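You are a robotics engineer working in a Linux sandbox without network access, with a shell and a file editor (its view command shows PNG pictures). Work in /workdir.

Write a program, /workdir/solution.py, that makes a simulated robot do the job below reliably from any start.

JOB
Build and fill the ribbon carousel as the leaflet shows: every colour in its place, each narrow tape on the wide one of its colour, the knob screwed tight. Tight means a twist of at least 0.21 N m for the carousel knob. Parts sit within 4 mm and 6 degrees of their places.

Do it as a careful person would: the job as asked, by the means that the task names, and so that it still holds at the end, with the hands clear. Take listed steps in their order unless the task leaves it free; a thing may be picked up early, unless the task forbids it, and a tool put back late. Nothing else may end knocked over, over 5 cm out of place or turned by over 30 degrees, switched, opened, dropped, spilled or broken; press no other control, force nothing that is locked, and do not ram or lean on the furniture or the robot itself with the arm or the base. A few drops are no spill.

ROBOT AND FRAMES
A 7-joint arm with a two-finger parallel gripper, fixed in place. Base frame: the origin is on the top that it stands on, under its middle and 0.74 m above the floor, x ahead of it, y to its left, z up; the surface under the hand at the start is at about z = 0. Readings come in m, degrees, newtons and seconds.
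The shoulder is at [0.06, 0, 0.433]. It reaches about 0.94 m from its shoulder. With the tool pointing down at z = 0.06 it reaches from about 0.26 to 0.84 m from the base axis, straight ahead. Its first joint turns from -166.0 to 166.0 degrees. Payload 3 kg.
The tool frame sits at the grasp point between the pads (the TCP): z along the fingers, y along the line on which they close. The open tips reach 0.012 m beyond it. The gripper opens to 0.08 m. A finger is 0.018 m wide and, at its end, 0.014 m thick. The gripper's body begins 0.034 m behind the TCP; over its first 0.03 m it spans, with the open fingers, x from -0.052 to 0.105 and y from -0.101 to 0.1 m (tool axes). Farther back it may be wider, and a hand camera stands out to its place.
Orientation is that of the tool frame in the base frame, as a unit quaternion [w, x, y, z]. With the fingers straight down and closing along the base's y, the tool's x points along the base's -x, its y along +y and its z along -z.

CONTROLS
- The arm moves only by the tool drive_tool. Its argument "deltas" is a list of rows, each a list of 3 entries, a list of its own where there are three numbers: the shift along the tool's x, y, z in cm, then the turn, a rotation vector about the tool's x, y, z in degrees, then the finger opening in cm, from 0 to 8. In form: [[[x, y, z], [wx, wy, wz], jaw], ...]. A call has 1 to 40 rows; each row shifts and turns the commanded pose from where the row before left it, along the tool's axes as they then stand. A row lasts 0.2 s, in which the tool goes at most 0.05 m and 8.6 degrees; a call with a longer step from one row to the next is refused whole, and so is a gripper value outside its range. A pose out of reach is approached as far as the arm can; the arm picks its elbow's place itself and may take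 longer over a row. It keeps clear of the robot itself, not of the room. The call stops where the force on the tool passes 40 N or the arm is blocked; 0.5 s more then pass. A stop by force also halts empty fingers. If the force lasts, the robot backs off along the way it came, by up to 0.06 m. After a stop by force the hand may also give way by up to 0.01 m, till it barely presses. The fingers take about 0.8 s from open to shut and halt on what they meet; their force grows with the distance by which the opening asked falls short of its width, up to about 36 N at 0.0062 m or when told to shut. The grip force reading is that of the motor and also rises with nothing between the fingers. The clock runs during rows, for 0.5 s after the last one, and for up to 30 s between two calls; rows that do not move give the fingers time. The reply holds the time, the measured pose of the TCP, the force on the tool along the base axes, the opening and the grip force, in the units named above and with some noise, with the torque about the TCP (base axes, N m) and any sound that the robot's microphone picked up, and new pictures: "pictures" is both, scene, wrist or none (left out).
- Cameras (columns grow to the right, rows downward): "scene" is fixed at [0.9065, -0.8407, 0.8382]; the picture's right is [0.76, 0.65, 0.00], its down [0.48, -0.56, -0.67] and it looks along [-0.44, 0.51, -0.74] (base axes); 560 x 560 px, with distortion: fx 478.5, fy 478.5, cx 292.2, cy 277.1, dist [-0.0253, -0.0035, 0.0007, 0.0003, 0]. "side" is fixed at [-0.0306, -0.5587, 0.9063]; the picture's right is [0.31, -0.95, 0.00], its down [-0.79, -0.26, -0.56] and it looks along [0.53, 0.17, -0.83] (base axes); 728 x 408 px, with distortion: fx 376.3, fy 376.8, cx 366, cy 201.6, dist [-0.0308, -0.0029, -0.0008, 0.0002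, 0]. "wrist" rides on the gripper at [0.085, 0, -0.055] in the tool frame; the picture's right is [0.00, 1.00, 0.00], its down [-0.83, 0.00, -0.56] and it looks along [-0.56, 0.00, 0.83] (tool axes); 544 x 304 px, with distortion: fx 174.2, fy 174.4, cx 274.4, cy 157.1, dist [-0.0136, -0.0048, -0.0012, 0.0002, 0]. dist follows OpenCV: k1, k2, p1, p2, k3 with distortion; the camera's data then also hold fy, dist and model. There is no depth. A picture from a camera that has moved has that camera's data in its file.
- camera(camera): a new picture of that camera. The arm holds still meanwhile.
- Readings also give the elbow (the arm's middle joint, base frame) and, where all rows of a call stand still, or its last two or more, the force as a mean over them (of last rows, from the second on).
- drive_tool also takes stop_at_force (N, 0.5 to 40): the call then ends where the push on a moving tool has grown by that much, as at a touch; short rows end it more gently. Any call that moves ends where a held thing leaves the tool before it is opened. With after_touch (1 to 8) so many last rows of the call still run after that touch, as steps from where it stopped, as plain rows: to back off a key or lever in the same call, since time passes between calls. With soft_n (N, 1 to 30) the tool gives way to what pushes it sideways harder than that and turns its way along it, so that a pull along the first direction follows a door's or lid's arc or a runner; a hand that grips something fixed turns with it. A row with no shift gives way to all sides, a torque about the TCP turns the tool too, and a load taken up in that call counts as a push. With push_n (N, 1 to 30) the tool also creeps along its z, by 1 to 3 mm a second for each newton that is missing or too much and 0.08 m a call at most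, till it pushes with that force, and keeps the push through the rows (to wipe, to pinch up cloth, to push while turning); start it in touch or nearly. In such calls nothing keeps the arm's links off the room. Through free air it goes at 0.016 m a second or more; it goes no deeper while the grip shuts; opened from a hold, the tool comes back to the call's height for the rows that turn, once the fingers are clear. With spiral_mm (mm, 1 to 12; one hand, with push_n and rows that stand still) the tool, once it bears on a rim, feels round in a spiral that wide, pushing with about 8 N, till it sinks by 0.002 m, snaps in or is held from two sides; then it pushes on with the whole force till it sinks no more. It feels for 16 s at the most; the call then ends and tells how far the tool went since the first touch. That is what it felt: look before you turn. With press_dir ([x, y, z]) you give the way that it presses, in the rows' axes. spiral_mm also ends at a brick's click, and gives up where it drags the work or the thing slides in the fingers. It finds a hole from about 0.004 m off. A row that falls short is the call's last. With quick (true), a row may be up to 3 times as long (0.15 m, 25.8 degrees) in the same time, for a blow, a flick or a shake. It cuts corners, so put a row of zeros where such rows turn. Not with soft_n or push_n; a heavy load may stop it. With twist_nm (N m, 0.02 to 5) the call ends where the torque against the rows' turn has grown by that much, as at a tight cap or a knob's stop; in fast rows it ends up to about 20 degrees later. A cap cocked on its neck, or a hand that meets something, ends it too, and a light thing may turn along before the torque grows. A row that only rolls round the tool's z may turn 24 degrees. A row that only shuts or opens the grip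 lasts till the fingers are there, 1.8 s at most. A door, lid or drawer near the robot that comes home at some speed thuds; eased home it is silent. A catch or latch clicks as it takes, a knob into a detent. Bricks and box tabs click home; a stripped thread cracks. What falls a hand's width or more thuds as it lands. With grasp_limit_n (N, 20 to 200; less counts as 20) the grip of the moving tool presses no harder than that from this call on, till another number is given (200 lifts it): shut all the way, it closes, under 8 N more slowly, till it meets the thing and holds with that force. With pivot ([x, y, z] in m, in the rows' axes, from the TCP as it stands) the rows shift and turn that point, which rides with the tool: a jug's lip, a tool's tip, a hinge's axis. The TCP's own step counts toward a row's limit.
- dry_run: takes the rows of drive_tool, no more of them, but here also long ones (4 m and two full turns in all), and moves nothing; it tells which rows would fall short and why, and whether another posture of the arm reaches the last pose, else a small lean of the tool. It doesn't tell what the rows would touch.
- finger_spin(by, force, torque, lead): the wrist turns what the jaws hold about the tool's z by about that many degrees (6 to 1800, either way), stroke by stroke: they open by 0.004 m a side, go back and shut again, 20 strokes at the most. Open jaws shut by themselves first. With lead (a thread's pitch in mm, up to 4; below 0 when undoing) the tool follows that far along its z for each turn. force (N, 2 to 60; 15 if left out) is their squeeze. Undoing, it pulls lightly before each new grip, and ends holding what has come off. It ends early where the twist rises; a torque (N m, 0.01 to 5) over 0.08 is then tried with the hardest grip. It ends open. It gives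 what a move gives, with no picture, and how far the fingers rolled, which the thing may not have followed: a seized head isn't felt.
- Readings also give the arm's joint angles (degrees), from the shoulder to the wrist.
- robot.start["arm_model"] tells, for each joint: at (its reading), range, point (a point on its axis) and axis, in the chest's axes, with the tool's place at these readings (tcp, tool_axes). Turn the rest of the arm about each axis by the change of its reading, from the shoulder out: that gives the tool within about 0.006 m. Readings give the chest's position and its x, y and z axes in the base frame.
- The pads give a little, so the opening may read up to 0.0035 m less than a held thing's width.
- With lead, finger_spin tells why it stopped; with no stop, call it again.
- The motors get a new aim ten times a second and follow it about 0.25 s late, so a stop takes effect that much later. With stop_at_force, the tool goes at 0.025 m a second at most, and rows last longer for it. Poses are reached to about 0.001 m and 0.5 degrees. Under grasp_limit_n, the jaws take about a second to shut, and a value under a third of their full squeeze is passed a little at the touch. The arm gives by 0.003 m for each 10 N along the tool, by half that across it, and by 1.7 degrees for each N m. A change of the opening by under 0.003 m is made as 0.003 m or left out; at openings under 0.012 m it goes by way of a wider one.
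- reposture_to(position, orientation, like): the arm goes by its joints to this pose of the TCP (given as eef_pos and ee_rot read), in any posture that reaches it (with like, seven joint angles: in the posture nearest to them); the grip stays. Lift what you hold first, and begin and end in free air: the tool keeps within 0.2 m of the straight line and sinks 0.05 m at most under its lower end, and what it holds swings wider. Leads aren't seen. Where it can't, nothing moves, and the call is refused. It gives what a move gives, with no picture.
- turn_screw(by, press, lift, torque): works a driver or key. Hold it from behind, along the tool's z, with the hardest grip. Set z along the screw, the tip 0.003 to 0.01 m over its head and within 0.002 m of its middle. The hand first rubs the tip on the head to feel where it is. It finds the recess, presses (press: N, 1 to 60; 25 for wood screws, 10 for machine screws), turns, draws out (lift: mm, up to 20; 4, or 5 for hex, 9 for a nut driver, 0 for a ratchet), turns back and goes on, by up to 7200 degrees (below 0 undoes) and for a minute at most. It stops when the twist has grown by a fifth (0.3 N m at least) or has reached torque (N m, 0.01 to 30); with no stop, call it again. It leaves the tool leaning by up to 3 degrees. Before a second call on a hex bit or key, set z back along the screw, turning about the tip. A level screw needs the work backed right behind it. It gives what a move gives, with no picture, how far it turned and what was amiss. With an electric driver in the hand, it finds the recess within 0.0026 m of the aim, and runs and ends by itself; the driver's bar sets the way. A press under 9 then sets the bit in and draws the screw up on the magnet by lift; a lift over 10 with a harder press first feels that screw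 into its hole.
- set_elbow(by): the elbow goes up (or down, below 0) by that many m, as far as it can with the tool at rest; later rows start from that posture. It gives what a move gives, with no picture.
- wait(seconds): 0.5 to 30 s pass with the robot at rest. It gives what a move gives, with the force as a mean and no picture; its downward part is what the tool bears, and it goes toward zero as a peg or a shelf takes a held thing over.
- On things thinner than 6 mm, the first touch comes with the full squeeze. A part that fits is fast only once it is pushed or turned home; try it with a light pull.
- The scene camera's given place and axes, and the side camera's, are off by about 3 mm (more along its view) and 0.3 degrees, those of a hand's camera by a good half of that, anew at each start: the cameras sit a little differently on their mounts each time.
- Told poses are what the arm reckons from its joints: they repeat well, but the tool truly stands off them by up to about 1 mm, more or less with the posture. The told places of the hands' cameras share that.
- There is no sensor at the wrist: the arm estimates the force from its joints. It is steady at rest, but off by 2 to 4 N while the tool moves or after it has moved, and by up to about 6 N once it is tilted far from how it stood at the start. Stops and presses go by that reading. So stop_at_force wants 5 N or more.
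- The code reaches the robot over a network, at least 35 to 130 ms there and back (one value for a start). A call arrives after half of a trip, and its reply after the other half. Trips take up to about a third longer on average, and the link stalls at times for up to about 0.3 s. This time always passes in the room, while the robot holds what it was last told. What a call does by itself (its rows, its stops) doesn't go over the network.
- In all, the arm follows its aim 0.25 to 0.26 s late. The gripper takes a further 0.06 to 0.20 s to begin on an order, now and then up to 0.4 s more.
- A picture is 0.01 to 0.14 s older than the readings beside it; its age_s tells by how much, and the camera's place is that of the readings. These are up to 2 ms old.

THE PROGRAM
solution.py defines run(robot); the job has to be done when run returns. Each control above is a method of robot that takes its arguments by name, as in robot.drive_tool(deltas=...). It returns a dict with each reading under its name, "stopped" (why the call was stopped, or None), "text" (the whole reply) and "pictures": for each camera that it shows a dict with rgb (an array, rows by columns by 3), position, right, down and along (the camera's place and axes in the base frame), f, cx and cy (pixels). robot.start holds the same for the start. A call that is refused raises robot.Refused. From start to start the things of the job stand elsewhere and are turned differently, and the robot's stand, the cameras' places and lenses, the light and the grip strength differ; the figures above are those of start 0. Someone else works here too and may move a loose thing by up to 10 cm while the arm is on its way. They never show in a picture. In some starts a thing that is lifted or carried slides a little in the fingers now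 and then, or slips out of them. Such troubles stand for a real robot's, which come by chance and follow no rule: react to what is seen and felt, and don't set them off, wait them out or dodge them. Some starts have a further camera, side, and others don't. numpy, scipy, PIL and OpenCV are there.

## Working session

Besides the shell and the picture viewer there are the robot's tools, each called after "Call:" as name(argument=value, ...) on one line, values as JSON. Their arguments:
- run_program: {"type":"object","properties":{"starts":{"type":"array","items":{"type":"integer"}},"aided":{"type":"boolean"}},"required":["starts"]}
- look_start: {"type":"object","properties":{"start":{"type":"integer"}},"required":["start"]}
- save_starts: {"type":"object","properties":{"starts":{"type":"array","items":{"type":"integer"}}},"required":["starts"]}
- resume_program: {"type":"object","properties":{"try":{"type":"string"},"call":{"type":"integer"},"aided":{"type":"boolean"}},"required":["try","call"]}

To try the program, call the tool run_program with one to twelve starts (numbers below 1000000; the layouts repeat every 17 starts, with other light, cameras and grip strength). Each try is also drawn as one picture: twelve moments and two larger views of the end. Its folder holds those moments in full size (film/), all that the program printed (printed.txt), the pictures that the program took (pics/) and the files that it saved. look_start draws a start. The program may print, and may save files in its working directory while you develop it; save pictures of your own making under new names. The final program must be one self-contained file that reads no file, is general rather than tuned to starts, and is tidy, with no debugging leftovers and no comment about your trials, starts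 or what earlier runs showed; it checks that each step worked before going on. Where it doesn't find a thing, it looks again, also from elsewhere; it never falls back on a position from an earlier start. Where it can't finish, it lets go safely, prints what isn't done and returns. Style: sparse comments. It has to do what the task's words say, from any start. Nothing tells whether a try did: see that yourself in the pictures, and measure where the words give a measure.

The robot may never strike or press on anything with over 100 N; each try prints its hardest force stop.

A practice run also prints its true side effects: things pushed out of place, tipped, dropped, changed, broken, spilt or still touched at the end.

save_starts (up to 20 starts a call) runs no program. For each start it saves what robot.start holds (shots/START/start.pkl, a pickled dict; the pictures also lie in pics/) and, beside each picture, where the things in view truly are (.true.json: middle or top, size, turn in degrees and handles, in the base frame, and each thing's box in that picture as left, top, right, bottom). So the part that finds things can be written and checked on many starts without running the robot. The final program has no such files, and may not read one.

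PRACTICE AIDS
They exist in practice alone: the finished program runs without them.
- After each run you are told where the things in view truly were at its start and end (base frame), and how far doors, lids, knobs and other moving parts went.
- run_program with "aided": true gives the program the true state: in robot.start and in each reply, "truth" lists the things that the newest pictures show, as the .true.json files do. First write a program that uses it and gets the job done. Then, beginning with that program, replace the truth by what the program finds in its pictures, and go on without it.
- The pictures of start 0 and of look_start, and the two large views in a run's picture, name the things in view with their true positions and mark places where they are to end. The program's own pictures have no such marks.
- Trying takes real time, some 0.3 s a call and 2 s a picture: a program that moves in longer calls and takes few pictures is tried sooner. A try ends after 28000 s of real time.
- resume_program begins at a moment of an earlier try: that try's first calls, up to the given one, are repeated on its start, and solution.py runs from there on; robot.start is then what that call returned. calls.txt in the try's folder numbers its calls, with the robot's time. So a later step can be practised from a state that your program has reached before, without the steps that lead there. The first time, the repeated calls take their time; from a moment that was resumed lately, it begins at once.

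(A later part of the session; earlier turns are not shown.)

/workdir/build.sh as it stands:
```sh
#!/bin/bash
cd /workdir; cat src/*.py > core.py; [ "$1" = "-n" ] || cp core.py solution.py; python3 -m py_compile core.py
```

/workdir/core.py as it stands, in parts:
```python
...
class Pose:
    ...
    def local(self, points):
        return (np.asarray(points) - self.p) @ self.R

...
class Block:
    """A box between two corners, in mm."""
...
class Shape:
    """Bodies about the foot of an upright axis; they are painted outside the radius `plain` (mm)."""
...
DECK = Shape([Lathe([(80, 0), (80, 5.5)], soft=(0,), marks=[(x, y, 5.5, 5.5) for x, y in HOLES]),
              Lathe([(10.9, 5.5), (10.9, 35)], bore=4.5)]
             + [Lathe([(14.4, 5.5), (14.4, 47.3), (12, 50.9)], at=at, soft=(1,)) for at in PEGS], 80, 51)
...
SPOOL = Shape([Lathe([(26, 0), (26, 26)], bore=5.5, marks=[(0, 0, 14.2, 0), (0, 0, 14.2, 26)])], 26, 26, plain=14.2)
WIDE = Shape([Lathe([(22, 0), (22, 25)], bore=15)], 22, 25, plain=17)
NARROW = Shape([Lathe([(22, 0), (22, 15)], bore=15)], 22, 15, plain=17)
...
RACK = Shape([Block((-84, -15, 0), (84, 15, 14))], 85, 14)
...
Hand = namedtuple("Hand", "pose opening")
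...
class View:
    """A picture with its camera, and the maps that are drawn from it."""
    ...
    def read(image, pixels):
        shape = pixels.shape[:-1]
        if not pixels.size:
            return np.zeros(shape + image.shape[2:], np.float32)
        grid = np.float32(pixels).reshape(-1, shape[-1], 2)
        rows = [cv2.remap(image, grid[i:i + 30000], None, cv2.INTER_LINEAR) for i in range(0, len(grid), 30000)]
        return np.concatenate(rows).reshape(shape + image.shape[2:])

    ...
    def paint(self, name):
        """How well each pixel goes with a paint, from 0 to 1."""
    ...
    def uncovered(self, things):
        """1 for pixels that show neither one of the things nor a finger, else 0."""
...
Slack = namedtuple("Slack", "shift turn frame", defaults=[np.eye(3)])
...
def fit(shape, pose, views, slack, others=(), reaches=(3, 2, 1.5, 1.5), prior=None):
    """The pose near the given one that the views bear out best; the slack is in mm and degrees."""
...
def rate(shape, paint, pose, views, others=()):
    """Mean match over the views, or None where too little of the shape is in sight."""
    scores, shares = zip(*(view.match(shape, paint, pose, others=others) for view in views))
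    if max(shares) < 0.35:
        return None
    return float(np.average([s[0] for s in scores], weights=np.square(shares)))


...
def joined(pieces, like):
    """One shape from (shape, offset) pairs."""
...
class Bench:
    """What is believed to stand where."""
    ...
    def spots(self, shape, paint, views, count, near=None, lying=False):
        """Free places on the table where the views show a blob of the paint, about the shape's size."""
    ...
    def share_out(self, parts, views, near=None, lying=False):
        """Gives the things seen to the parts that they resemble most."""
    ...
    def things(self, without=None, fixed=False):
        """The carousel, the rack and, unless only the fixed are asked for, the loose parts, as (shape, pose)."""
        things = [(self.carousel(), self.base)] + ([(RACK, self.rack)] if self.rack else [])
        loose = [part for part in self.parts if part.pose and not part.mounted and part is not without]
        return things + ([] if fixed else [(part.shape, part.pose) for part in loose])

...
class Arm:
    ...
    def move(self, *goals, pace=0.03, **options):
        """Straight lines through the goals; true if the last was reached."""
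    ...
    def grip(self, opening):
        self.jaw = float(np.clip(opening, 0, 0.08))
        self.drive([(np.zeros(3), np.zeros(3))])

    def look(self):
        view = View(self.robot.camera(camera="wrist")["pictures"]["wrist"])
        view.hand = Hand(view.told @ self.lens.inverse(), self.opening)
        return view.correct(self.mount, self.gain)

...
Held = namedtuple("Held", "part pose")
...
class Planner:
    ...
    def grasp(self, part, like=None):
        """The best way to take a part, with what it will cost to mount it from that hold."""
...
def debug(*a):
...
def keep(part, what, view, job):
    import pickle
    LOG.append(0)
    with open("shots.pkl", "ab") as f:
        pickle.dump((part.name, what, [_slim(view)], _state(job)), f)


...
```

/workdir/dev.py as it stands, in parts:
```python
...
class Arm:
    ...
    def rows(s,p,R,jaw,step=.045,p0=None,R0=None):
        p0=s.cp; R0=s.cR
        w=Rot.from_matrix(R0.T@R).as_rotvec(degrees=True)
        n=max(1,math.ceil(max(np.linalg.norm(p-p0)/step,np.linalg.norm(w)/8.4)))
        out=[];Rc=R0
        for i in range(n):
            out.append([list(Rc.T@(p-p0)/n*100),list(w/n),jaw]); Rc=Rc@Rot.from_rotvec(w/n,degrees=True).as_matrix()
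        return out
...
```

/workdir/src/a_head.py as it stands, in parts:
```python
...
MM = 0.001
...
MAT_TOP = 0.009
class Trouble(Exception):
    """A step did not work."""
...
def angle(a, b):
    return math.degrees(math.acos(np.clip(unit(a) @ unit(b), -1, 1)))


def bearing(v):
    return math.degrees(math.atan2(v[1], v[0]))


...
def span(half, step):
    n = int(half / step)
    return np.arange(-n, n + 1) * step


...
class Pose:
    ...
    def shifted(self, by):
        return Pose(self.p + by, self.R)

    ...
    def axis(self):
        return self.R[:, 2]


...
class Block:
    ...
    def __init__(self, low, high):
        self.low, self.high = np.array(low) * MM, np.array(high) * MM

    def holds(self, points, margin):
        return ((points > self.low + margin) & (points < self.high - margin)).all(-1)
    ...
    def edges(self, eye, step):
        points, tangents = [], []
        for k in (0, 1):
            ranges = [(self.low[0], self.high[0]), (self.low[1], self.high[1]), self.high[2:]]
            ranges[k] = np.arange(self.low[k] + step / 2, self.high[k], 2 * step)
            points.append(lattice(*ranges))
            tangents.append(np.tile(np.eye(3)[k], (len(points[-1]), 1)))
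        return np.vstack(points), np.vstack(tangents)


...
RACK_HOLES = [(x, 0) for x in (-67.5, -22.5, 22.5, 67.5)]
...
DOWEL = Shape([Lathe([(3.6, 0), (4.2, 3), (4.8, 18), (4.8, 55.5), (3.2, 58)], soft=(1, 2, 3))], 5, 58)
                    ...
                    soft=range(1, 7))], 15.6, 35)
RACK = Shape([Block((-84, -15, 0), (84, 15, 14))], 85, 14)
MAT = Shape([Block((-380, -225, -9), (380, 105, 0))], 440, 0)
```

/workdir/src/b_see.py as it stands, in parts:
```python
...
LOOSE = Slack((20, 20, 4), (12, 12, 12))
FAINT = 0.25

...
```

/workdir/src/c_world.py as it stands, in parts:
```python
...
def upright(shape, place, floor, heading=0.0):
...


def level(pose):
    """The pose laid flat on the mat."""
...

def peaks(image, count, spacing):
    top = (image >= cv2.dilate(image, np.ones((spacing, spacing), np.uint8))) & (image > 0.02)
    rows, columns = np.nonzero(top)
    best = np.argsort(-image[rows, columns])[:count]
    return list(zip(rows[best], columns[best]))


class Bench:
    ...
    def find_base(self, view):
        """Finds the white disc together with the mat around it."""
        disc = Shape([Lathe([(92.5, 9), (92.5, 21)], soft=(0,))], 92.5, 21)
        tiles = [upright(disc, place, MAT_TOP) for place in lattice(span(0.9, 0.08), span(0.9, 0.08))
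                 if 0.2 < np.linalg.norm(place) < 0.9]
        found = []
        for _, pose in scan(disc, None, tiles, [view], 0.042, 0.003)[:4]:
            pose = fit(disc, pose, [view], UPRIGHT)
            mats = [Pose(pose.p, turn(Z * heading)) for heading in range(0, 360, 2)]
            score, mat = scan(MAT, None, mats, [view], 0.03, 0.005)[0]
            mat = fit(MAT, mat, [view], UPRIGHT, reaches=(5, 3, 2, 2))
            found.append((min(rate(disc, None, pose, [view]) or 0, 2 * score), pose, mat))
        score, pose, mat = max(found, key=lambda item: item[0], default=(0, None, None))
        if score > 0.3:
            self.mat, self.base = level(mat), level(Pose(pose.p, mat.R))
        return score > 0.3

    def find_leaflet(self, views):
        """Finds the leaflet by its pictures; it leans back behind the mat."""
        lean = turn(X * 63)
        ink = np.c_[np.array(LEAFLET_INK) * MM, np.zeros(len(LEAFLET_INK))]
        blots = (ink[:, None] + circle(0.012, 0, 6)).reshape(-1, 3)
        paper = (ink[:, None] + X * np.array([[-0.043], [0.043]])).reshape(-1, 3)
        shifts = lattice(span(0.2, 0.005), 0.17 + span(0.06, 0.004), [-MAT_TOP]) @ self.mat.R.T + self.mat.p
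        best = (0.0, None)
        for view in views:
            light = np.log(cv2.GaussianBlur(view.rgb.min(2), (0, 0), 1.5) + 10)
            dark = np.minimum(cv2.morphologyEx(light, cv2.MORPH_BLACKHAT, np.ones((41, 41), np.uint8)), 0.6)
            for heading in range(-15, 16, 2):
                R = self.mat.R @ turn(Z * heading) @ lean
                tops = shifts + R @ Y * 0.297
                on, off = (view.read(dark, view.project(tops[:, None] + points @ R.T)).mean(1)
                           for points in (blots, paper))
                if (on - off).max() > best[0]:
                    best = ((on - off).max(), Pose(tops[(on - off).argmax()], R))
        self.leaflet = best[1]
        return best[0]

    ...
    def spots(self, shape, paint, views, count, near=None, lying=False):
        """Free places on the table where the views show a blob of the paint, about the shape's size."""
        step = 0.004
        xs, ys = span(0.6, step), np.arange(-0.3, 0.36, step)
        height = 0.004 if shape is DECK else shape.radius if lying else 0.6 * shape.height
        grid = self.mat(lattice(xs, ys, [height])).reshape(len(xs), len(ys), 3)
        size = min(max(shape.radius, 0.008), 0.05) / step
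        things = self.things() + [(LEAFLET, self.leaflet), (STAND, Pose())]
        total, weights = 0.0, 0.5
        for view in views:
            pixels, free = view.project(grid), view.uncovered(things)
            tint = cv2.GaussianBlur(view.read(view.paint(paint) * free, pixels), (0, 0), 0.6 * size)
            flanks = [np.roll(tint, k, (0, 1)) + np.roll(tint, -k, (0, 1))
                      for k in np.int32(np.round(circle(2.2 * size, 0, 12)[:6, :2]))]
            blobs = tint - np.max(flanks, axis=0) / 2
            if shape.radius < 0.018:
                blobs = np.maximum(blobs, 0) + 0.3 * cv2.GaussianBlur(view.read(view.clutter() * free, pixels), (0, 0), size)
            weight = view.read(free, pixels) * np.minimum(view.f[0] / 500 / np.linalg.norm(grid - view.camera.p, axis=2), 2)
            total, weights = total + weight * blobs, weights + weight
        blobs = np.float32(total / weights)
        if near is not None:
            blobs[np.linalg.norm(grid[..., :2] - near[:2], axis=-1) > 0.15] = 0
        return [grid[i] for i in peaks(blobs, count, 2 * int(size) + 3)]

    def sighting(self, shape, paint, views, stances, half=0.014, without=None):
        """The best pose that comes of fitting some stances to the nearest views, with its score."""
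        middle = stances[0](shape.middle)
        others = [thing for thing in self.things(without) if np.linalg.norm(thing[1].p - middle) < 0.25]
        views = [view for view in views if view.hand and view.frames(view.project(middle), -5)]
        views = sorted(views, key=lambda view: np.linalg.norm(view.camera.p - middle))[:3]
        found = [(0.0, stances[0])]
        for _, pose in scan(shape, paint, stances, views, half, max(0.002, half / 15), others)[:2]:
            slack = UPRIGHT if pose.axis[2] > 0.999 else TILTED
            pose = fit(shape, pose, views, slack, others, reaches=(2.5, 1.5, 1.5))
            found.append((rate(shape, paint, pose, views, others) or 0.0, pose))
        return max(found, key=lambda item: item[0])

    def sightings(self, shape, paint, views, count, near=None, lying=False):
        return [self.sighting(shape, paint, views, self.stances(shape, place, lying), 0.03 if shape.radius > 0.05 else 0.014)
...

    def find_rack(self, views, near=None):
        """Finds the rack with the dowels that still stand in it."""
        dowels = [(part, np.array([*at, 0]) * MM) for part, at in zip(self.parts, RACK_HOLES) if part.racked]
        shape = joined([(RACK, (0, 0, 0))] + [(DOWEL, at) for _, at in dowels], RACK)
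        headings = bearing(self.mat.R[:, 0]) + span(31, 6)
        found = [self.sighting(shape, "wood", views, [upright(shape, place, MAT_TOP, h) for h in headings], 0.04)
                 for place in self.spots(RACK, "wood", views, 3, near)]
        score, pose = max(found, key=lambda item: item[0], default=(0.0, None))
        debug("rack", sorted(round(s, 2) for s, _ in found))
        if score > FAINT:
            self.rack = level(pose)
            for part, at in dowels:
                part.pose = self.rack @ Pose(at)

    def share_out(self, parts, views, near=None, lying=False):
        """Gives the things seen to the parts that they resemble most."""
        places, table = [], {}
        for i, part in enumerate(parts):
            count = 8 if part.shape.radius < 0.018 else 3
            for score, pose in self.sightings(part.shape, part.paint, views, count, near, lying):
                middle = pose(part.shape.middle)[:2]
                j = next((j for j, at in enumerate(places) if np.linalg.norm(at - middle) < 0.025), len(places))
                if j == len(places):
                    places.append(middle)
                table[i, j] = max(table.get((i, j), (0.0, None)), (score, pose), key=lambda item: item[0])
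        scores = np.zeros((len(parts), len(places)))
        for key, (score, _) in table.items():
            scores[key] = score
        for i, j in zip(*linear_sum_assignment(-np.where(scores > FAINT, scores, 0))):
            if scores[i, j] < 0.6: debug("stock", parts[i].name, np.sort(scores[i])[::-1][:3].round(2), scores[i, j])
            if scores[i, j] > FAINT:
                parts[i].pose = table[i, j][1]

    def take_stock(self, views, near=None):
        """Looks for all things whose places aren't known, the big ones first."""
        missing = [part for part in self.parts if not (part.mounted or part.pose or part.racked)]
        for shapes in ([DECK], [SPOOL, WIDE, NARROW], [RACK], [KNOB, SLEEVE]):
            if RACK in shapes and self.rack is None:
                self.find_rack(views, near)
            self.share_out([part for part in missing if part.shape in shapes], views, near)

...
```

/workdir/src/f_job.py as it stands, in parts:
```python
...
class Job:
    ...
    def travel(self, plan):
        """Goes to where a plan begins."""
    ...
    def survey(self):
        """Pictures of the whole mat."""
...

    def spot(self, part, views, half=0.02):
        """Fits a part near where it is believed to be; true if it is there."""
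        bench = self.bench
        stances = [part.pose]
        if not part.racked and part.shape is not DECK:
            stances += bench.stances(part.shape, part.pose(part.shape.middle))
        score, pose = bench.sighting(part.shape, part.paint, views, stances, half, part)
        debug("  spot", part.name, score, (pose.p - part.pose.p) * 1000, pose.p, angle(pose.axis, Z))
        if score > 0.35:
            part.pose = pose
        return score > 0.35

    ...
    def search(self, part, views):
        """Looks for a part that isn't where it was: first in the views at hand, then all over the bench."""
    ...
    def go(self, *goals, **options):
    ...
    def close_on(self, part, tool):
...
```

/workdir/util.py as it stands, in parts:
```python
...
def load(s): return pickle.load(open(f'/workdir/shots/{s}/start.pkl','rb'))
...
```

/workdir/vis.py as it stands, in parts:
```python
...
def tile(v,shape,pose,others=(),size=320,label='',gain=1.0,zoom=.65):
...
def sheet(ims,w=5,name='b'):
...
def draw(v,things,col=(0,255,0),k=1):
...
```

Call:
run_program(starts=[14])

```text
start 14: the program crashed; ended at 141 s after 104 calls; force stops 0; side effects: none; picture: runs/011_start14/film.png
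truly, at the start (base frame, m): spool dowel middle [0.342, -0.478, 0.038], turned 0.0 degrees; ribbon spool middle [0.049, -0.447, 0.022], turned 179.0 degrees; spool dowel middle [0.387, -0.478, 0.038], turned 0.0 degrees; ribbon spool middle [0.462, -0.55, 0.02], turned 17.0 degrees; spool dowel middle [0.432, -0.478, 0.038], turned 0.0 degrees; ribbon spool middle [0.747, -0.44, 0.022], turned 3.0 degrees; spool dowel middle [0.477, -0.478, 0.038], turned 0.0 degrees; ribbon spool middle [0.26, -0.358, 0.022], turned 0.0 degrees; carousel deck middle [0.12, -0.303, 0.035], turned 0.0 degrees; wide washi tape roll middle [0.626, -0.403, 0.022], turned -18.0 degrees; narrow washi tape roll middle [0.252, -0.277, 0.017], turned -128.0 degrees; wide washi tape roll middle [0.284, -0.56, 0.018], turned 57.0 degrees; narrow washi tape roll middle [0.568, -0.245, 0.017], turned -7.0 degrees; wide washi tape roll middle [0.769, -0.233, 0.022], turned 58.0 degrees; narrow washi tape roll middle [0.647, -0.515, 0.017], turned -14.0 degrees; wide washi tape roll middle [0.559, -0.523, 0.022], turned -96.0 degrees
truly, at the end (base frame, m): spool dowel middle [0.472, -0.323, 0.044], turned 121.0 degrees; ribbon spool middle [0.049, -0.447, 0.022], turned 179.0 degrees; spool dowel middle [0.387, -0.478, 0.038], turned 0.0 degrees; ribbon spool middle [0.462, -0.55, 0.02], turned 17.0 degrees; spool dowel middle [0.432, -0.478, 0.038], turned 0.0 degrees; ribbon spool middle [0.747, -0.44, 0.022], turned 3.0 degrees; spool dowel middle [0.477, -0.478, 0.038], turned 0.0 degrees; ribbon spool middle [0.26, -0.358, 0.022], turned 0.0 degrees; carousel deck middle [0.12, -0.303, 0.035], turned 0.0 degrees; wide washi tape roll middle [0.626, -0.403, 0.022], turned -18.0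 degrees; narrow washi tape roll middle [0.252, -0.277, 0.017], turned -128.0 degrees; wide washi tape roll middle [0.284, -0.56, 0.018], turned 57.0 degrees; narrow washi tape roll middle [0.568, -0.245, 0.017], turned -7.0 degrees; wide washi tape roll middle [0.769, -0.233, 0.022], turned 58.0 degrees; narrow washi tape roll middle [0.647, -0.515, 0.017], turned -14.0 degrees; wide washi tape roll middle [0.559, -0.523, 0.022], turned -96.0 degrees
Traceback (most recent call last):
  File "solution.py", line 1383, in run
    job.fit_part(part)
    ~~~~~~~~~~~~^^^^^^
  File "solution.py", line 1370, in fit_part
    self.pick(part)
    ~~~~~~~~~^^^^^^
  File "solution.py", line 1264, in pick
    raise Trouble(f"the {part.name} does not keep still")
<run_path>.Trouble: the dowel 2 does not keep still
```

```bash
cd /workdir; ls runs/011_start14; cut -c1-190 runs/011_start14/log.txt | head -50; cat >> vis.py <<'E'
def unslim(d):
    R=d['told'][1]
    v=View(dict(rgb=d['rgb'],right=R[:,0],down=R[:,1],along=R[:,2],position=d['told'][0],f=d['f'][0],fy=d['f'][1],cx=d['centre'][0],cy=d['centre'][1],dist=d['dist']),d['hand'] and Hand(Pose(*d['hand'][:2]),d['hand'][2]))
    v.camera=Pose(*d['camera']);v.gain=d['gain'];return v
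def unstate(s):
    b=Bench();P=lambda t:t and Pose(*t)
    b.base,b.mat,b.leaflet,b.rack=(P(s[k]) for k in ('base','mat','leaflet','rack'))
    for p,(po,m,r) in zip(b.parts,s['parts']): p.pose,p.mounted,p.racked=P(po),m,r
    return b,s['held'] and Held(b.parts[s['held'][0]],P(s['held'][1]))
def shots(run):
    import glob
    f=open(glob.glob(f'/workdir/runs/{run}*/shots.pkl')[0],'rb');out=[]
    while True:
        try: out.append(pickle.load(f))
        except EOFError: return out
def shot(rec):
    n,w,vs,s=rec;b,h=unstate(s);return [unslim(v) for v in vs],b,h,next((p for p in b.parts if p.name==n),None)
def show(recs,w=3,k=1,name='b'):
    ims=[]
    for rec in recs:
        vs,b,h,p=shot(rec)
        for v in vs:
            th=b.things(h and h.part)+([(h.part.shape,v.hand.pose@h.pose)] if h else [])
            im=draw(v,th,k=k);cv2.putText(im,rec[0]+' '+rec[1],(3,14),0,.5,(255,255,0),1);ims.append(im)
    sheet(ims,w,name)
E
python3 -c "
from vis import *
r=shots('011');show(r[1:10])"
```

```text
calls.txt
film
film.png
log.txt
pics
printed.txt
shots.pkl
solution.py
route 1 [[0.402, -0.322, 0.199]] [-43.0, 13.0, 0.0, 143.0, 0.0, 24.0, 70.0]
route 1 [[0.41, -0.32, 0.199]] [-42.0, 13.0, 0.0, 142.0, 0.0, 24.0, -29.0]
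route 1 [[0.406, -0.323, 0.199]] [-43.0, 13.0, 0.0, 143.0, 0.0, 24.0, -150.0]
calibrated [0.27, 2.25, 2.67] [-0.01, 0.08, -0.04] [0.4093, -0.3231, 0.009] [7.02, -0.73, 0.0] [0.74, 0.73, 0.68] [1.02, 1.0, 0.96]
route 1 [[0.174, -0.451, 0.229]] [-76.0, 7.0, 0.0, 144.0, 0.0, 28.0, -166.0]
route 1 [[0.414, -0.451, 0.229]] [-52.0, 21.0, 0.0, 122.0, 0.0, 36.0, -142.0]
route 1 [[0.654, -0.451, 0.229]] [-37.0, 49.0, 0.0, 75.0, -0.0, 56.0, -127.0]
stock purple spool [0.6, 0.0, 0.0] 0.598
rack [0.13, 0.14, 0.22]
route 1 [[0.174, -0.451, 0.229]] [-76.0, 7.0, 0.0, 144.0, 0.0, 28.0, -166.0]
route 1 [[0.414, -0.451, 0.229]] [-52.0, 21.0, 0.0, 122.0, 0.0, 36.0, -142.0]
route 1 [[0.654, -0.451, 0.229]] [-37.0, 49.0, 0.0, 75.0, -0.0, 56.0, -127.0]
rack [0.0, 0.12, 0.52]
 grasp dowel 1 0.278 [0.0, 0.0, -1.0] -160.0
route 1 [[0.342, -0.478, 0.134]] [-59.0, 32.0, 0.0, 124.0, 0.0, 24.0, -79.0]
  spot dowel 1 0.436 [-7.1, -0.52, -0.05] [0.3351, -0.4788, 0.009] 0.014
 grasp dowel 1 0.268 [0.0, -0.0, -1.0] -160.0
  spot dowel 1 0.477 [6.2, 1.62, -0.12] [0.3413, -0.4772, 0.0088] 0.029
 grasp dowel 1 0.267 [-0.0, 0.0, -1.0] -160.0
route 1 [[0.341, -0.477, 0.134]] [-59.0, 32.0, 0.0, 125.0, 0.0, 24.0, -80.0]
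  spot dowel 1 0.476 [0.31, -0.03, -0.07] [0.3416, -0.4772, 0.0088] 0.046
 grasp dowel 1 0.267 [-0.0, 0.0, -1.0] -160.0
  spot dowel 1 0.473 [-0.08, 0.22, -0.2] [0.3415, -0.477, 0.0086] 0.085
  spot dowel 1 0.473 [0.1, 0.24, -0.31] [0.3417, -0.477, 0.0085] 0.096
  closed 0.009 0.01 [-0.6, 0.0, 50.85]
 berth 0.268 -40.245
route 2 [[0.415, -0.406, 0.142], [0.472, -0.324, 0.101]] [-38.0, 34.0, 0.0, 129.0, 0.0, 17.0, -178.0]
  held 0.687 [0.3, -0.09, -0.11] [0.01, 0.63, -0.0]
  base 0.653 [-0.4, 0.47, 0.0] -0.063
  gap -0.543 [0.38, -0.1]
  after 0.476 0.481 [0.3944, -0.244, 0.354] 0.334
 grasp dowel 2 0.48 [0.0, 0.0, -1.0] -50.0
route 1 [[0.387, -0.478, 0.134]] [-56.0, 34.0, 0.0, 119.0, 0.0, 27.0, -186.0]
  spot dowel 2 0.334 [-3.47, -8.9, -0.0] [0.3837, -0.4873, 0.009] 0.003
route 1 [[0.174, -0.451, 0.229]] [-76.0, 7.0, 0.0, 144.0, 0.0, 28.0, -166.0]
route 1 [[0.414, -0.451, 0.229]] [-52.0, 21.0, 0.0, 122.0, 0.0, 36.0, -142.0]
route 1 [[0.654, -0.451, 0.229]] [-37.0, 49.0, 0.0, 75.0, -0.0, 56.0, -127.0]
rack [0.0, 0.0, 0.49]
 grasp dowel 2 0.468 [0.0, 0.0, -1.0] -50.0
route 1 [[0.388, -0.478, 0.134]] [-56.0, 34.0, 0.0, 119.0, 0.0, 27.0, -186.0]
  spot dowel 2 0.329 [-4.47, -9.46, 0.0] [0.3834, -0.4877, 0.009] 0.011
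route 1 [[0.174, -0.451, 0.229]] [-76.0, 7.0, 0.0, 144.0, 0.0, 28.0, -166.0]
route 1 [[0.414, -0.451, 0.229]] [-52.0, 21.0, 0.0, 122.0, 0.0, 36.0, -142.0]
route 1 [[0.654, -0.451, 0.229]] [-37.0, 49.0, 0.0, 75.0, -0.0, 56.0, -127.0]
rack [0.0, 0.0, 0.52]
 grasp dowel 2 0.468 [0.0, 0.0, -1.0] -50.0
route 1 [[0.388, -0.479, 0.134]] [-56.0, 34.0, 0.0, 119.0, 0.0, 27.0, -186.0]
  spot dowel 2 0.344 [-0.99, -11.75, -0.02] [0.3869, -0.4905, 0.009] 0.001
route 1 [[0.174, -0.451, 0.229]] [-76.0, 7.0, 0.0, 144.0, 0.0, 28.0, -166.0]
route 1 [[0.414, -0.451, 0.229]] [-52.0, 21.0, 0.0, 122.0, 0.0, 36.0, -142.0]
```

View /workdir/view/b.png

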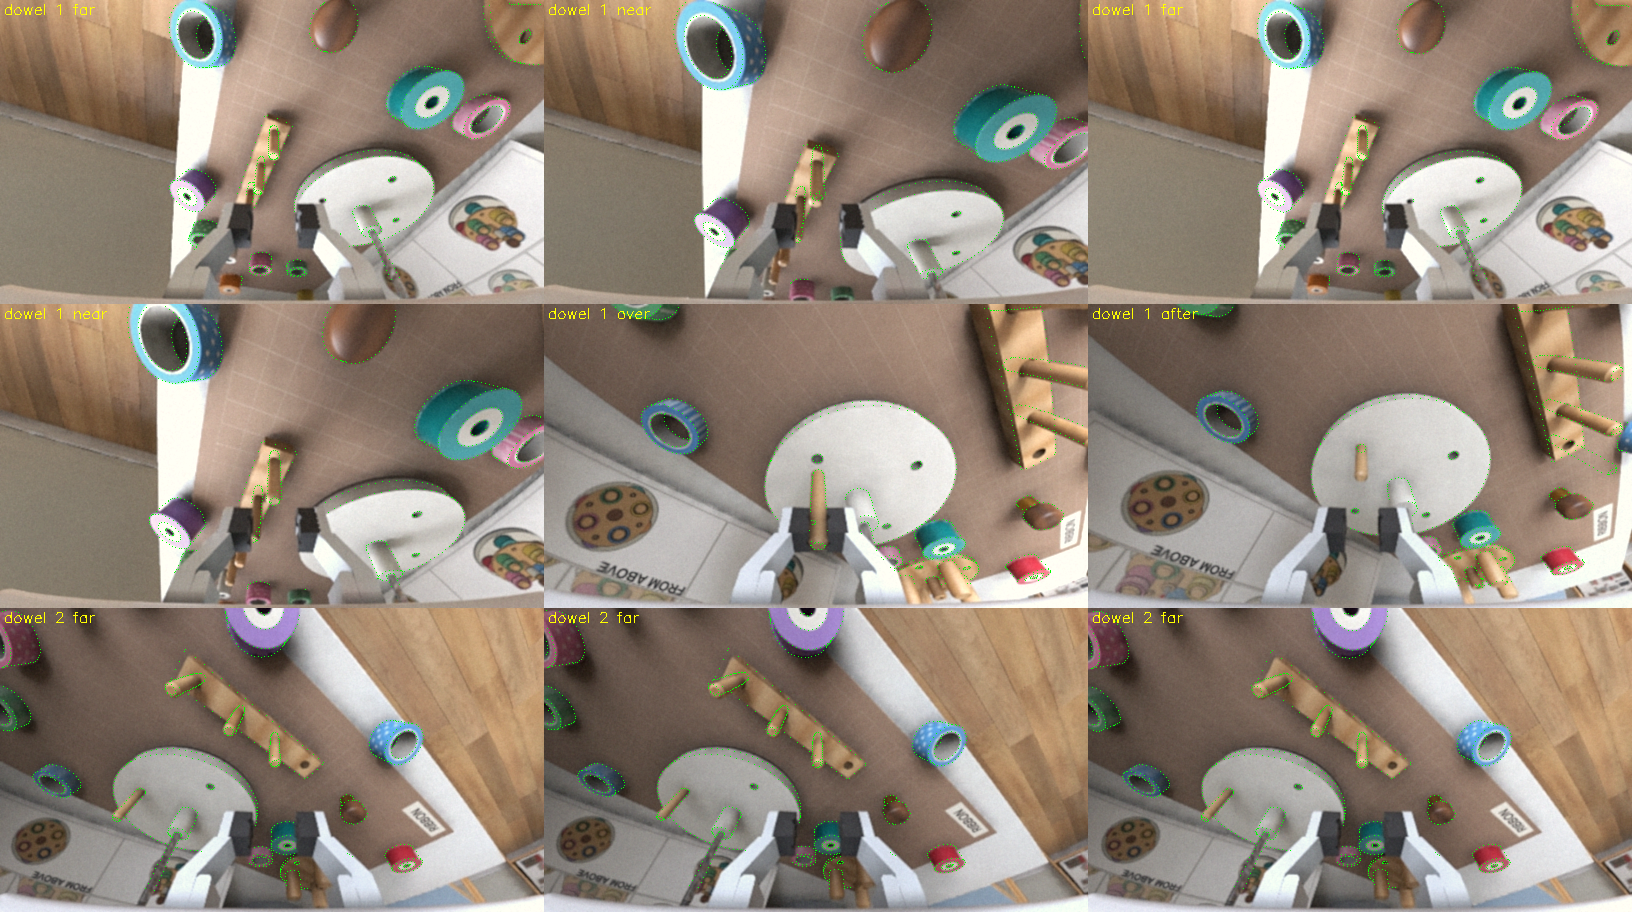

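```bash
cd /workdir && python3 -c "
from vis import *
r=shots('011');vs,b,h,p=shot(r[0])
b.share_out([p for p in b.parts if p.shape is DECK],vs);b.share_out([p for p in b.parts if p.shape in(SPOOL,WIDE,NARROW)],vs)
print([b.mat.local(s).round(3) for s in b.spots(RACK,'wood',vs,5)])
print([b.mat.local(s).round(3) for s in b.spots(RACK,'wood',vs[3:],5)])
ims=[]
for v in vs: ims+=[np.uint8(np.dstack([v.paint('wood'),v.uncovered(b.things())*.3,v.paint('brown')])*255)]
vv=[shot(x)[0][0] for x in r[1:9]];b=shot(r[7])[1]
ims2=[tile(v,RACK,b.rack,size=544,zoom=.55)[120:424] for v in (vv[0],vv[4],vv[6])]
sheet(ims+ims2,3)
best=[]
for L in (80,82,84,86):
  for W in (13,14,15,16):
    for H in (12,14,16):
      sh=Shape([Block((-L,-W,0),(L,W,H))],85,14); f=fit(sh,b.rack,vv,Slack((5,5,.01),(.01,.01,2)));best.append((round(rate(sh,None,f,vv),3),L,W,H))
print(sorted(best)[-6:])
"
```

```text
[array([ 0.016, -0.3  ,  0.008]), array([-0.268, -0.3  ,  0.008]), array([ 0.152, -0.296,  0.008]), array([ 0.   , -0.152,  0.008]), array([-0.068,  0.072,  0.008])]
[array([ 0.004, -0.156,  0.008]), array([0.328, 0.052, 0.008]), array([-0.184, -0.128,  0.008]), array([-0.568, -0.268,  0.008]), array([-0.328, -0.268,  0.008])]
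[(0.58, 84, 14, 16), (0.584, 82, 14, 16), (0.597, 80, 14, 16), (0.608, 84, 13, 16), (0.613, 82, 13, 16), (0.626, 80, 13, 16)]
```

View /workdir/view/b.png

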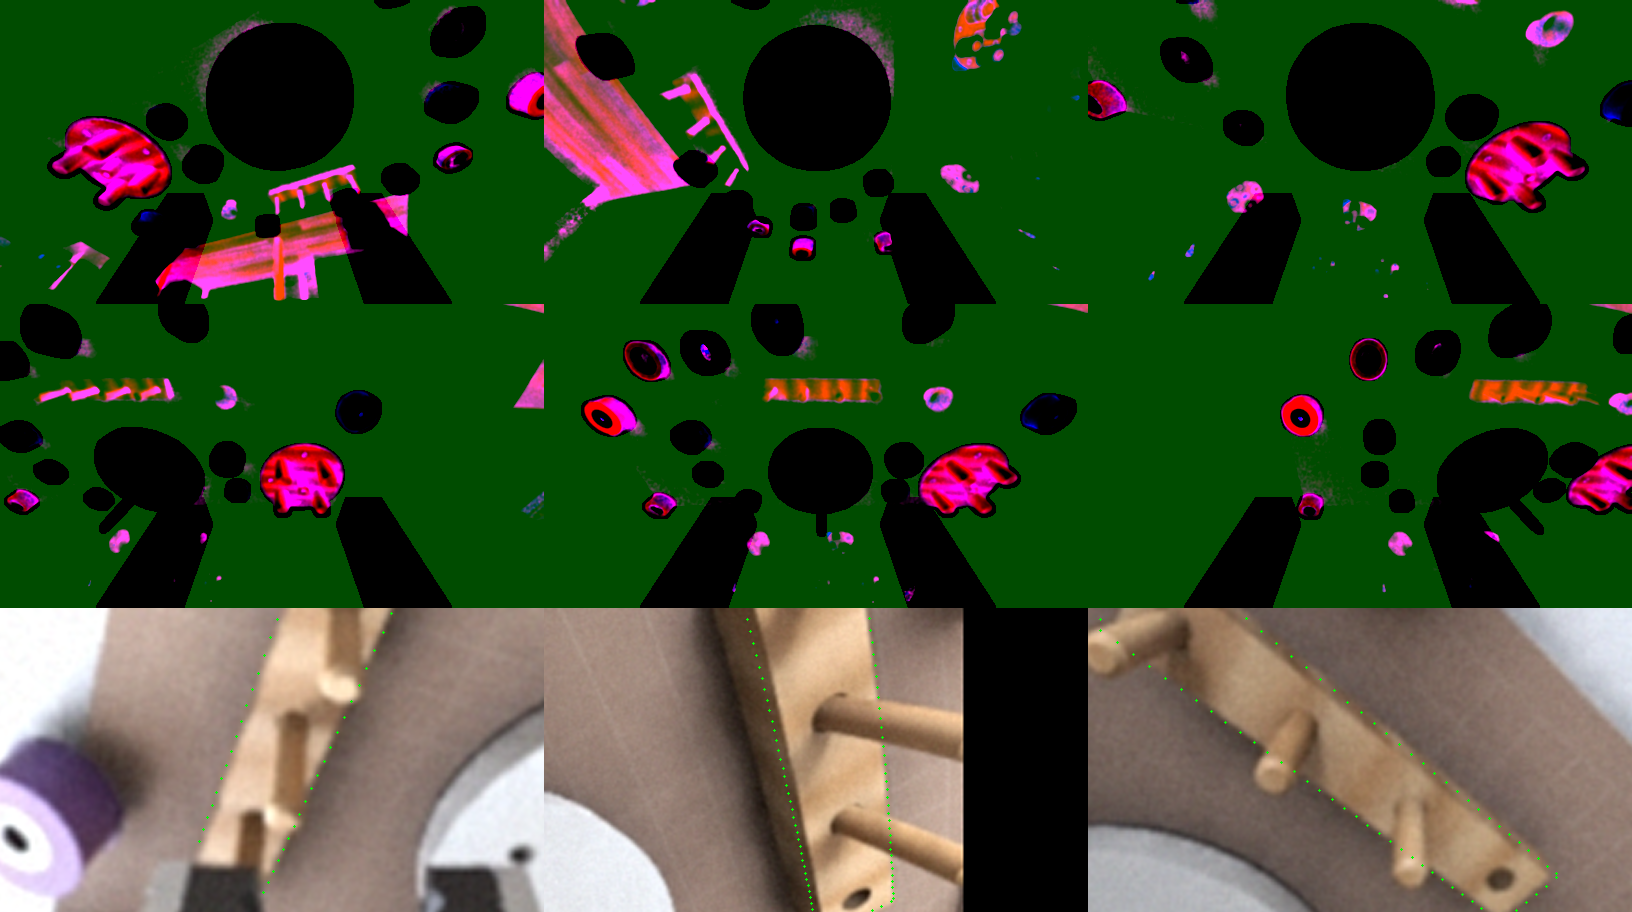

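```bash
cd /workdir && python3 - <<'E'
s=open('src/a_head.py').read()
s=s.replace('''            ranges = [(self.low[0], self.high[0]), (self.low[1], self.high[1]), self.high[2:]]
''','''            ranges = [(self.low[0], self.high[0]), (self.low[1], self.high[1]), self.levels]
''').replace('''        self.low, self.high = np.array(low) * MM, np.array(high) * MM
''','''        self.low, self.high = np.array(low) * MM, np.array(high) * MM
        self.levels = [self.high[2]] + [self.low[2]] * (high[2] - low[2] > 10)
''')
open('src/a_head.py','w').write(s)
E
./build.sh -n; python3 -c "
from vis import *
r=shots('011')
vv=[shot(x)[0][0] for x in r[1:9]];b=shot(r[7])[1];vv=[vv[i] for i in (0,3,4,5,6)]
best=[]
for L in (78,79,80,81,82):
  for W in (11,12,13,14):
    for H in (15,16,17,18,20):
      sh=joined([(Shape([Block((-L,-W,0),(L,W,H))],85,14),(0,0,0))]+[(DOWEL,np.array([*a,0])*MM) for a in RACK_HOLES[1:]],RACK); f=fit(sh,b.rack,vv,Slack((5,5,.01),(.01,.01,2)),reaches=(3,2));best.append((round(rate(sh,None,f,vv),3),L,W,H,f.p.round(4).tolist()))
for x in sorted(best)[-6:]: print(x)
"
```

```text
(0.648, 82, 13, 16, [0.409, -0.4782, 0.009])
(0.653, 81, 13, 17, [0.4092, -0.4779, 0.009])
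(0.655, 79, 13, 16, [0.4089, -0.4782, 0.009])
(0.656, 80, 13, 17, [0.4092, -0.4779, 0.009])
(0.661, 81, 13, 16, [0.409, -0.4782, 0.009])
(0.667, 80, 13, 16, [0.4089, -0.4782, 0.009])
```

```bash
cd /workdir && python3 - <<'E'
s=open('src/a_head.py').read()
s=s.replace('''RACK = Shape([Block((-84, -15, 0), (84, 15, 14))], 85, 14)''','''RACK = Shape([Block((-80, -13, 0), (80, 13, 16))], 81, 16)''')
open('src/a_head.py','w').write(s)
s=open('src/c_world.py').read()
s=s.replace("np.arange(-0.3, 0.36, step)","np.arange(-0.264, 0.36, step)")
s=s.replace('''            tint = cv2.GaussianBlur(view.read(view.paint(paint) * free, pixels), (0, 0), 0.6 * size)
''','''            tint = view.read(view.paint(paint) * free, pixels)
            tint = cv2.GaussianBlur(tint, (0, 0), 0.6 * size, borderType=cv2.BORDER_CONSTANT)
''')
s=s.replace('''    def sighting(self, shape, paint, views, stances, half=0.014, without=None):
        """The best pose that comes of fitting some stances to the nearest views, with its score."""
        middle = stances[0](shape.middle)
        others = [thing for thing in self.things(without) if np.linalg.norm(thing[1].p - middle) < 0.25]
''','''    def sighting(self, shape, paint, views, stances, half=0.014):
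        """The best pose that comes of fitting some stances to the nearest views, with its score."""
        middle = stances[0](shape.middle)
        others = [thing for thing in self.things() if np.linalg.norm(thing[1].p - middle) < 0.25]
''')
a=s.index('    def find_rack(');b=s.index('    def share_out(')
s=s[:a]+'''    def find_rack(self, views, near=None):
        """Finds the rack with the dowels that still stand in it; it is tried first where it was."""
        dowels = [(part, np.array([*at, 0]) * MM) for part, at in zip(self.parts, RACK_HOLES) if part.racked]
        shape = joined([(RACK, (0, 0, 0))] + [(DOWEL, at) for _, at in dowels], RACK)
        before, self.rack = self.rack, None
        for part, _ in dowels:
            part.pose = None
        score, pose = self.sighting(shape, "wood", views, [before]) if before else (0.0, None)
        if score < CLEAR:
            headings = bearing((before or self.mat).R[:, 0]) + span(31, 6)
            score, pose = best([self.sighting(shape, "wood", views, [upright(shape, place, MAT_TOP, h) for h in headings], 0.04)
                                for place in self.spots(RACK, "wood", views, 3, near)])
        debug("  rack", score, before and pose and (pose.p - before.p) * 1000)
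        if score > CLEAR:
            self.rack = level(pose)
            for part, at in dowels:
                part.pose = self.rack @ Pose(at)

    def refit(self, part, views, half=0.016):
        """Fits a part near where it is believed to be; its place is forgotten if it isn't there."""
        if part.racked:
            return self.find_rack(views, part.pose.p)
        before, part.pose = part.pose, None
        stances = [before] + self.stances(part.shape, before(part.shape.middle)) * (part.shape is not DECK)
        score, pose = self.sighting(part.shape, part.paint, views, stances, half)
        debug("  spot", part.name, score, (pose.p - before.p) * 1000, pose.p, angle(pose.axis, Z))
        if score > CLEAR:
            part.pose = pose

    def tell_twins(self, part, views):
        """If the tape in sight is the other one of its colour, the two trade places."""
        twin = next((p for p in self.parts if p.paint == part.paint and p is not part and not p.mounted), None)
        if part.shape in (WIDE, NARROW) and twin:
            before, part.pose = part.pose, None
            lying = abs(before.axis[2]) < 0.6
            own, other = (self.sighting(p.shape, p.paint, views, self.stances(p.shape, before(part.shape.middle), lying))
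                          for p in (part, twin))
            debug("  twins", own[0], other[0])
            part.pose, twin.pose = (twin.pose, other[1]) if other[0] > own[0] + 0.03 else (before, twin.pose)

'''+s[b:]
s=s.replace('''        found = [(0.0, stances[0])]
''','''        found = []
''').replace('''        return max(found, key=lambda item: item[0])

    def sightings''','''        return best(found, stances[0])

    def sightings''')
s=s.replace('''table[i, j] = max(table.get((i, j), (0.0, None)), (score, pose), key=lambda item: item[0])''','''table[i, j] = best([table.get((i, j), (0.0, None)), (score, pose)])''')
s=s.replace('''def peaks(''','''def best(found, otherwise=None):
    """The (score, pose) with the highest score."""
    return max(found, key=lambda item: item[0], default=(0.0, otherwise))


def peaks(''').replace('''    best = np.argsort(-image[rows, columns])[:count]
    return list(zip(rows[best], columns[best]))''','''    order = np.argsort(-image[rows, columns])[:count]
    return list(zip(rows[order], columns[order]))''')
s=s.replace('''        best = (0.0, None)
        for view in views:
            light''','''        found = []
        for view in views:
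            light''').replace('''                if (on - off).max() > best[0]:
                    best = ((on - off).max(), Pose(tops[(on - off).argmax()], R))
        self.leaflet = best[1]
        return best[0]''','''                found.append(((on - off).max(), Pose(tops[(on - off).argmax()], R)))
        self.leaflet = best(found)[1]''')
open('src/c_world.py','w').write(s)
s=open('src/b_see.py').read()
s=s.replace("FAINT = 0.25","FAINT, CLEAR = 0.25, 0.35")
open('src/b_see.py','w').write(s)

s=open('src/f_job.py').read()
a=s.index('    def spot(');b=s.index('    def go(')
s=s[:a]+'''    def search(self, part, views, near):
        """Looks for a part that isn't where it was: first in the views at hand, then all over the bench."""
        bench = self.bench
        if views and not part.racked:
            bench.share_out([part], views, near)
        if part.pose is None:
            views = self.survey()
            bench.take_stock(views)
        if part.pose is None:
            bench.share_out([part], views, lying=True)
        if part.pose is None:
            raise Trouble(f"the {part.name} is not to be seen")

    def pick(self, part):
        """Takes a part and lifts it clear. It is looked at from two heights, lest it has been moved."""
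        arm, bench = self.arm, self.bench
        plan, views = None, []
        for _ in range(10):
            if part.pose is None:
                self.search(part, views, plan and plan.tool.p)
                views = []
            plan = self.planner.grasp(part, plan and plan.tool)
            if plan is None:
                raise Trouble(f"no way to take the {part.name}")
            debug(" grasp", part.name, plan.cost, plan.tool.axis.round(2), bearing(plan.tool.R[:, 0]))
            if abs(arm.jaw - part.jaw) > MM:
                arm.grip(part.jaw)
            if not views or not arm.at(plan.ready, 0.012, 15):
                self.travel(plan)
                views = [arm.look()]
                keep(part, "far", views[-1], self)
                bench.refit(part, views)
                if part.pose:
                    bench.tell_twins(part, views)
                continue
            before = part.pose(part.shape.middle)
            self.go(plan.tool.shifted(-plan.tool.axis * 0.03), stop_at_force=10)
            views = [arm.look()]
            keep(part, "near", views[-1], self)
            bench.refit(part, views, 0.006)
            if part.pose and np.linalg.norm(part.pose(part.shape.middle) - before) < 0.004:
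                return self.close_on(part, plan.tool.shifted(part.pose(part.shape.middle) - before))
            arm.move(plan.ready)
            views = [arm.look()]
            if part.pose:
                bench.refit(part, views)
        raise Trouble(f"the {part.name} does not keep still")

'''+s[b:]
open('src/f_job.py','w').write(s)
E
./build.sh
```

```text
(no output)
```

Call:
run_program(starts=[14])

```text
start 14: the program crashed; ended at 190 s after 113 calls; force stops 0; side effects: none; picture: runs/012_start14/film.png
truly, at the start (base frame, m): spool dowel middle [0.342, -0.478, 0.038], turned 0.0 degrees; ribbon spool middle [0.049, -0.447, 0.022], turned 179.0 degrees; spool dowel middle [0.387, -0.478, 0.038], turned 0.0 degrees; ribbon spool middle [0.462, -0.55, 0.02], turned 17.0 degrees; spool dowel middle [0.432, -0.478, 0.038], turned 0.0 degrees; ribbon spool middle [0.747, -0.44, 0.022], turned 3.0 degrees; spool dowel middle [0.477, -0.478, 0.038], turned 0.0 degrees; ribbon spool middle [0.26, -0.358, 0.022], turned 0.0 degrees; carousel deck middle [0.12, -0.303, 0.035], turned 0.0 degrees; wide washi tape roll middle [0.626, -0.403, 0.022], turned -18.0 degrees; narrow washi tape roll middle [0.252, -0.277, 0.017], turned -128.0 degrees; wide washi tape roll middle [0.284, -0.56, 0.018], turned 57.0 degrees; narrow washi tape roll middle [0.568, -0.245, 0.017], turned -7.0 degrees; wide washi tape roll middle [0.769, -0.233, 0.022], turned 58.0 degrees; narrow washi tape roll middle [0.647, -0.515, 0.017], turned -14.0 degrees; wide washi tape roll middle [0.559, -0.523, 0.022], turned -96.0 degrees
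truly, at the end (base frame, m): spool dowel middle [0.471, -0.323, 0.044], turned 122.0 degrees; ribbon spool middle [0.049, -0.447, 0.022], turned 179.0 degrees; spool dowel middle [0.408, -0.262, 0.044], turned 178.0 degrees; ribbon spool middle [0.462, -0.55, 0.02], turned 17.0 degrees; spool dowel middle [0.347, -0.324, 0.044], turned 169.0 degrees; ribbon spool middle [0.347, -0.323, 0.044], turned 41.0 degrees; spool dowel middle [0.409, -0.386, 0.044], turned 50.0 degrees; ribbon spool middle [0.409, -0.386, 0.044], turned 30.0 degrees; carousel deck middle [0.12, -0.303, 0.035], turned 0.0 degrees; wide washi tape roll middle [0.626, -0.403, 0.022], turned -18.0 degrees; narrow washi tape roll middle [0.252, -0.277, 0.017], turned -128.0 degrees; wide washi tape roll middle [0.284, -0.56, 0.018], turned 57.0 degrees; narrow washi tape roll middle [0.568, -0.245, 0.017], turned -7.0 degrees; wide washi tape roll middle [0.769, -0.233, 0.022], turned 58.0 degrees; narrow washi tape roll middle [0.647, -0.515, 0.017], turned -14.0 degrees; wide washi tape roll middle [0.559, -0.523, 0.022], turned -96.0 degrees
Traceback (most recent call last):
  File "solution.py", line 1384, in run
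    job.fit_part(part)
    ~~~~~~~~~~~~^^^^^^
  File "solution.py", line 1372, in fit_part
    self.mount(part)
    ~~~~~~~~~~^^^^^^
  File "solution.py", line 1333, in mount
    self.go(arm.aim.shifted(Z * 0.05))
    ~~~~~~~^^^^^^^^^^^^^^^^^^^^^^^^^^^
  File "solution.py", line 1271, in go
    raise Trouble("the hand was held up")
<run_path>.Trouble: the hand was held up
```

```bash
cd /workdir; cut -c1-250 runs/012_start14/log.txt | tail -n +8 | grep -v "^ grasp"
```

```text
stock purple spool [0.59, 0.0, 0.0] 0.59
  rack 0.578 None
route 1 [[0.341, -0.478, 0.134]] [-60.0, 32.0, 0.0, 124.0, 0.0, 24.0, -80.0]
  rack 0.65 [-0.2548, -0.1084, 0.0875]
  rack 0.628 [-0.3203, 0.4858, 0.1406]
  closed 0.009 0.01 [-0.05, -0.0, 50.2]
 berth 0.267 -40.177
route 2 [[0.415, -0.406, 0.141], [0.471, -0.323, 0.1]] [-38.0, 34.0, 0.0, 129.0, 0.0, 17.0, -178.0]
  held 0.678 [0.22, -0.12, -0.07] [0.0, 0.32, -0.0]
  base 0.648 [-0.66, 0.42, 0.0] -0.055
  gap -0.038 [1.06, 0.21]
  after 0.476 0.502 [0.55, -0.05, -0.33] 0.418
route 1 [[0.386, -0.478, 0.134]] [-56.0, 34.0, 0.0, 119.0, 0.0, 26.0, -186.0]
  rack 0.658 [0.82, -0.31, -0.3]
  rack 0.718 [0.23, 0.46, -0.38]
  closed 0.009 0.01 [0.18, 0.0, 49.5]
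 berth 0.465 129.823
route 3 [[0.359, -0.31, 0.137], [0.41, -0.261, 0.16], [0.41, -0.261, 0.1]] [-37.0, 27.0, 0.0, 146.0, 0.0, 7.0, 13.0]
  held 0.791 [0.98, -0.07, 0.2] [0.01, -0.26, 0.0]
  base 0.772 [-0.1, -0.32, 0.0] 0.178
  gap 14.296 [-0.02, 0.52]
  spiral [-1.12, -1.28, 0.3] stopped in row 2: it sank and bears again, or is held from two sides; the commanded pose is now the measured one d in row 2: it sank and bears again, or is held from two sides; the commanded pose is now the measured one
  after 0.598 0.691 [-0.99, -0.78, -1.03] 0.156
route 2 [[0.378, -0.313, 0.231], [0.432, -0.478, 0.134]] [-52.0, 37.0, 0.0, 113.0, 0.0, 30.0, -12.0]
  rack 0.611 [-0.3033, 0.3959, 0.1908]
  rack 0.588 [-0.2028, 0.3761, 0.1051]
  closed 0.009 0.01 [-0.08, -0.0, 49.8]
 berth 0.136 139.823
route 2 [[0.343, -0.341, 0.136], [0.347, -0.323, 0.1]] [-48.0, 27.0, -0.0, 146.0, -0.0, 7.0, -8.0]
  held 0.787 [0.5868, -0.1076, 0.2136] [0.02, -0.4, 0.0]
  base 0.746 [-0.73, -0.2, 0.0] 0.726
  gap 0.389 [-0.12, 0.1]
  after 0.684 0.69 [-0.12, -0.36, -0.41] 0.256
route 2 [[0.347, -0.324, 0.175], [0.476, -0.477, 0.134]] [-49.0, 41.0, 0.0, 107.0, 0.0, 33.0, -49.0]
  rack 0.566 [0.2529, -0.2831, 0.1814]
  rack 0.581 [-0.4623, 0.1754, 0.3316]
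  closed 0.009 0.01 [-0.49, 0.0, 49.8]
 berth 0.168 -130.177
route 2 [[0.392, -0.374, 0.14], [0.409, -0.386, 0.1]] [-48.0, 33.0, 0.0, 130.0, 0.0, 17.0, -98.0]
  held 0.68 [0.417, 0.0398, 0.1883] [-0.01, -0.29, -0.0]
  base 0.674 [-0.72, -0.22, 0.0] 0.749
  gap 0.206 [-0.01, -0.36]
  after 0.645 0.664 [0.04, 0.4, -1.06] 0.36
route 1 [[0.259, -0.358, 0.103]] [-61.0, 25.0, -0.0, 150.0, -0.0, 5.0, -91.0]
  spot teal spool 0.923 [0.46, 0.52, -0.06] [0.2597, -0.3577, 0.0084] 0.021
  spot teal spool 0.9 [-0.04, 0.32, 0.08] [0.2596, -0.3574, 0.0085] 0.11
  closed 0.051 0.052 [0.36, 0.0, 20.0]
 berth 0.728 -120.177
route 2 [[0.331, -0.379, 0.131], [0.409, -0.385, 0.113]] [-48.0, 31.0, -0.0, 131.0, -0.0, 18.0, -107.0]
  held 0.803 [-0.5867, 0.0695, 0.2063] [0.03, 0.11, 0.0]
  base 0.749 [-0.54, -0.56, -0.0] 0.673
  gap 0.292 [-0.09, -0.5]
  after 0.871 0.9 [-0.47, 0.16, -0.48] 0.607
route 2 [[0.463, -0.445, 0.125], [0.73, -0.422, 0.102]] [-29.0, 65.0, -3.0, 71.0, -7.0, 27.0, 25.0]
  spot orange spool 0.659 [0.36, 1.07, -0.64] [0.7465, -0.44, 0.0076] 0.065
  spot orange spool 0.641 [0.46, 0.08, -0.04] [0.7469, -0.44, 0.0075] 0.11
  closed 0.051 0.052 [5.32, 0.0, 22.52]
 berth 0.932 169.823
route 2 [[0.345, -0.323, 0.226], [0.345, -0.323, 0.116]] [-85.0, 31.0, 32.0, 153.0, 11.0, -12.0, -60.0]
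  held 0.117 [1.11, -0.23, 0.62] [-0.01, -0.47, 0.0]
  base 0.629 [-0.31, -0.19, 0.0] 0.609
  gap 11.792 [0.13, 0.02]
  spiral [0.63, 0.72, 10.79] None , 1.0]]
```

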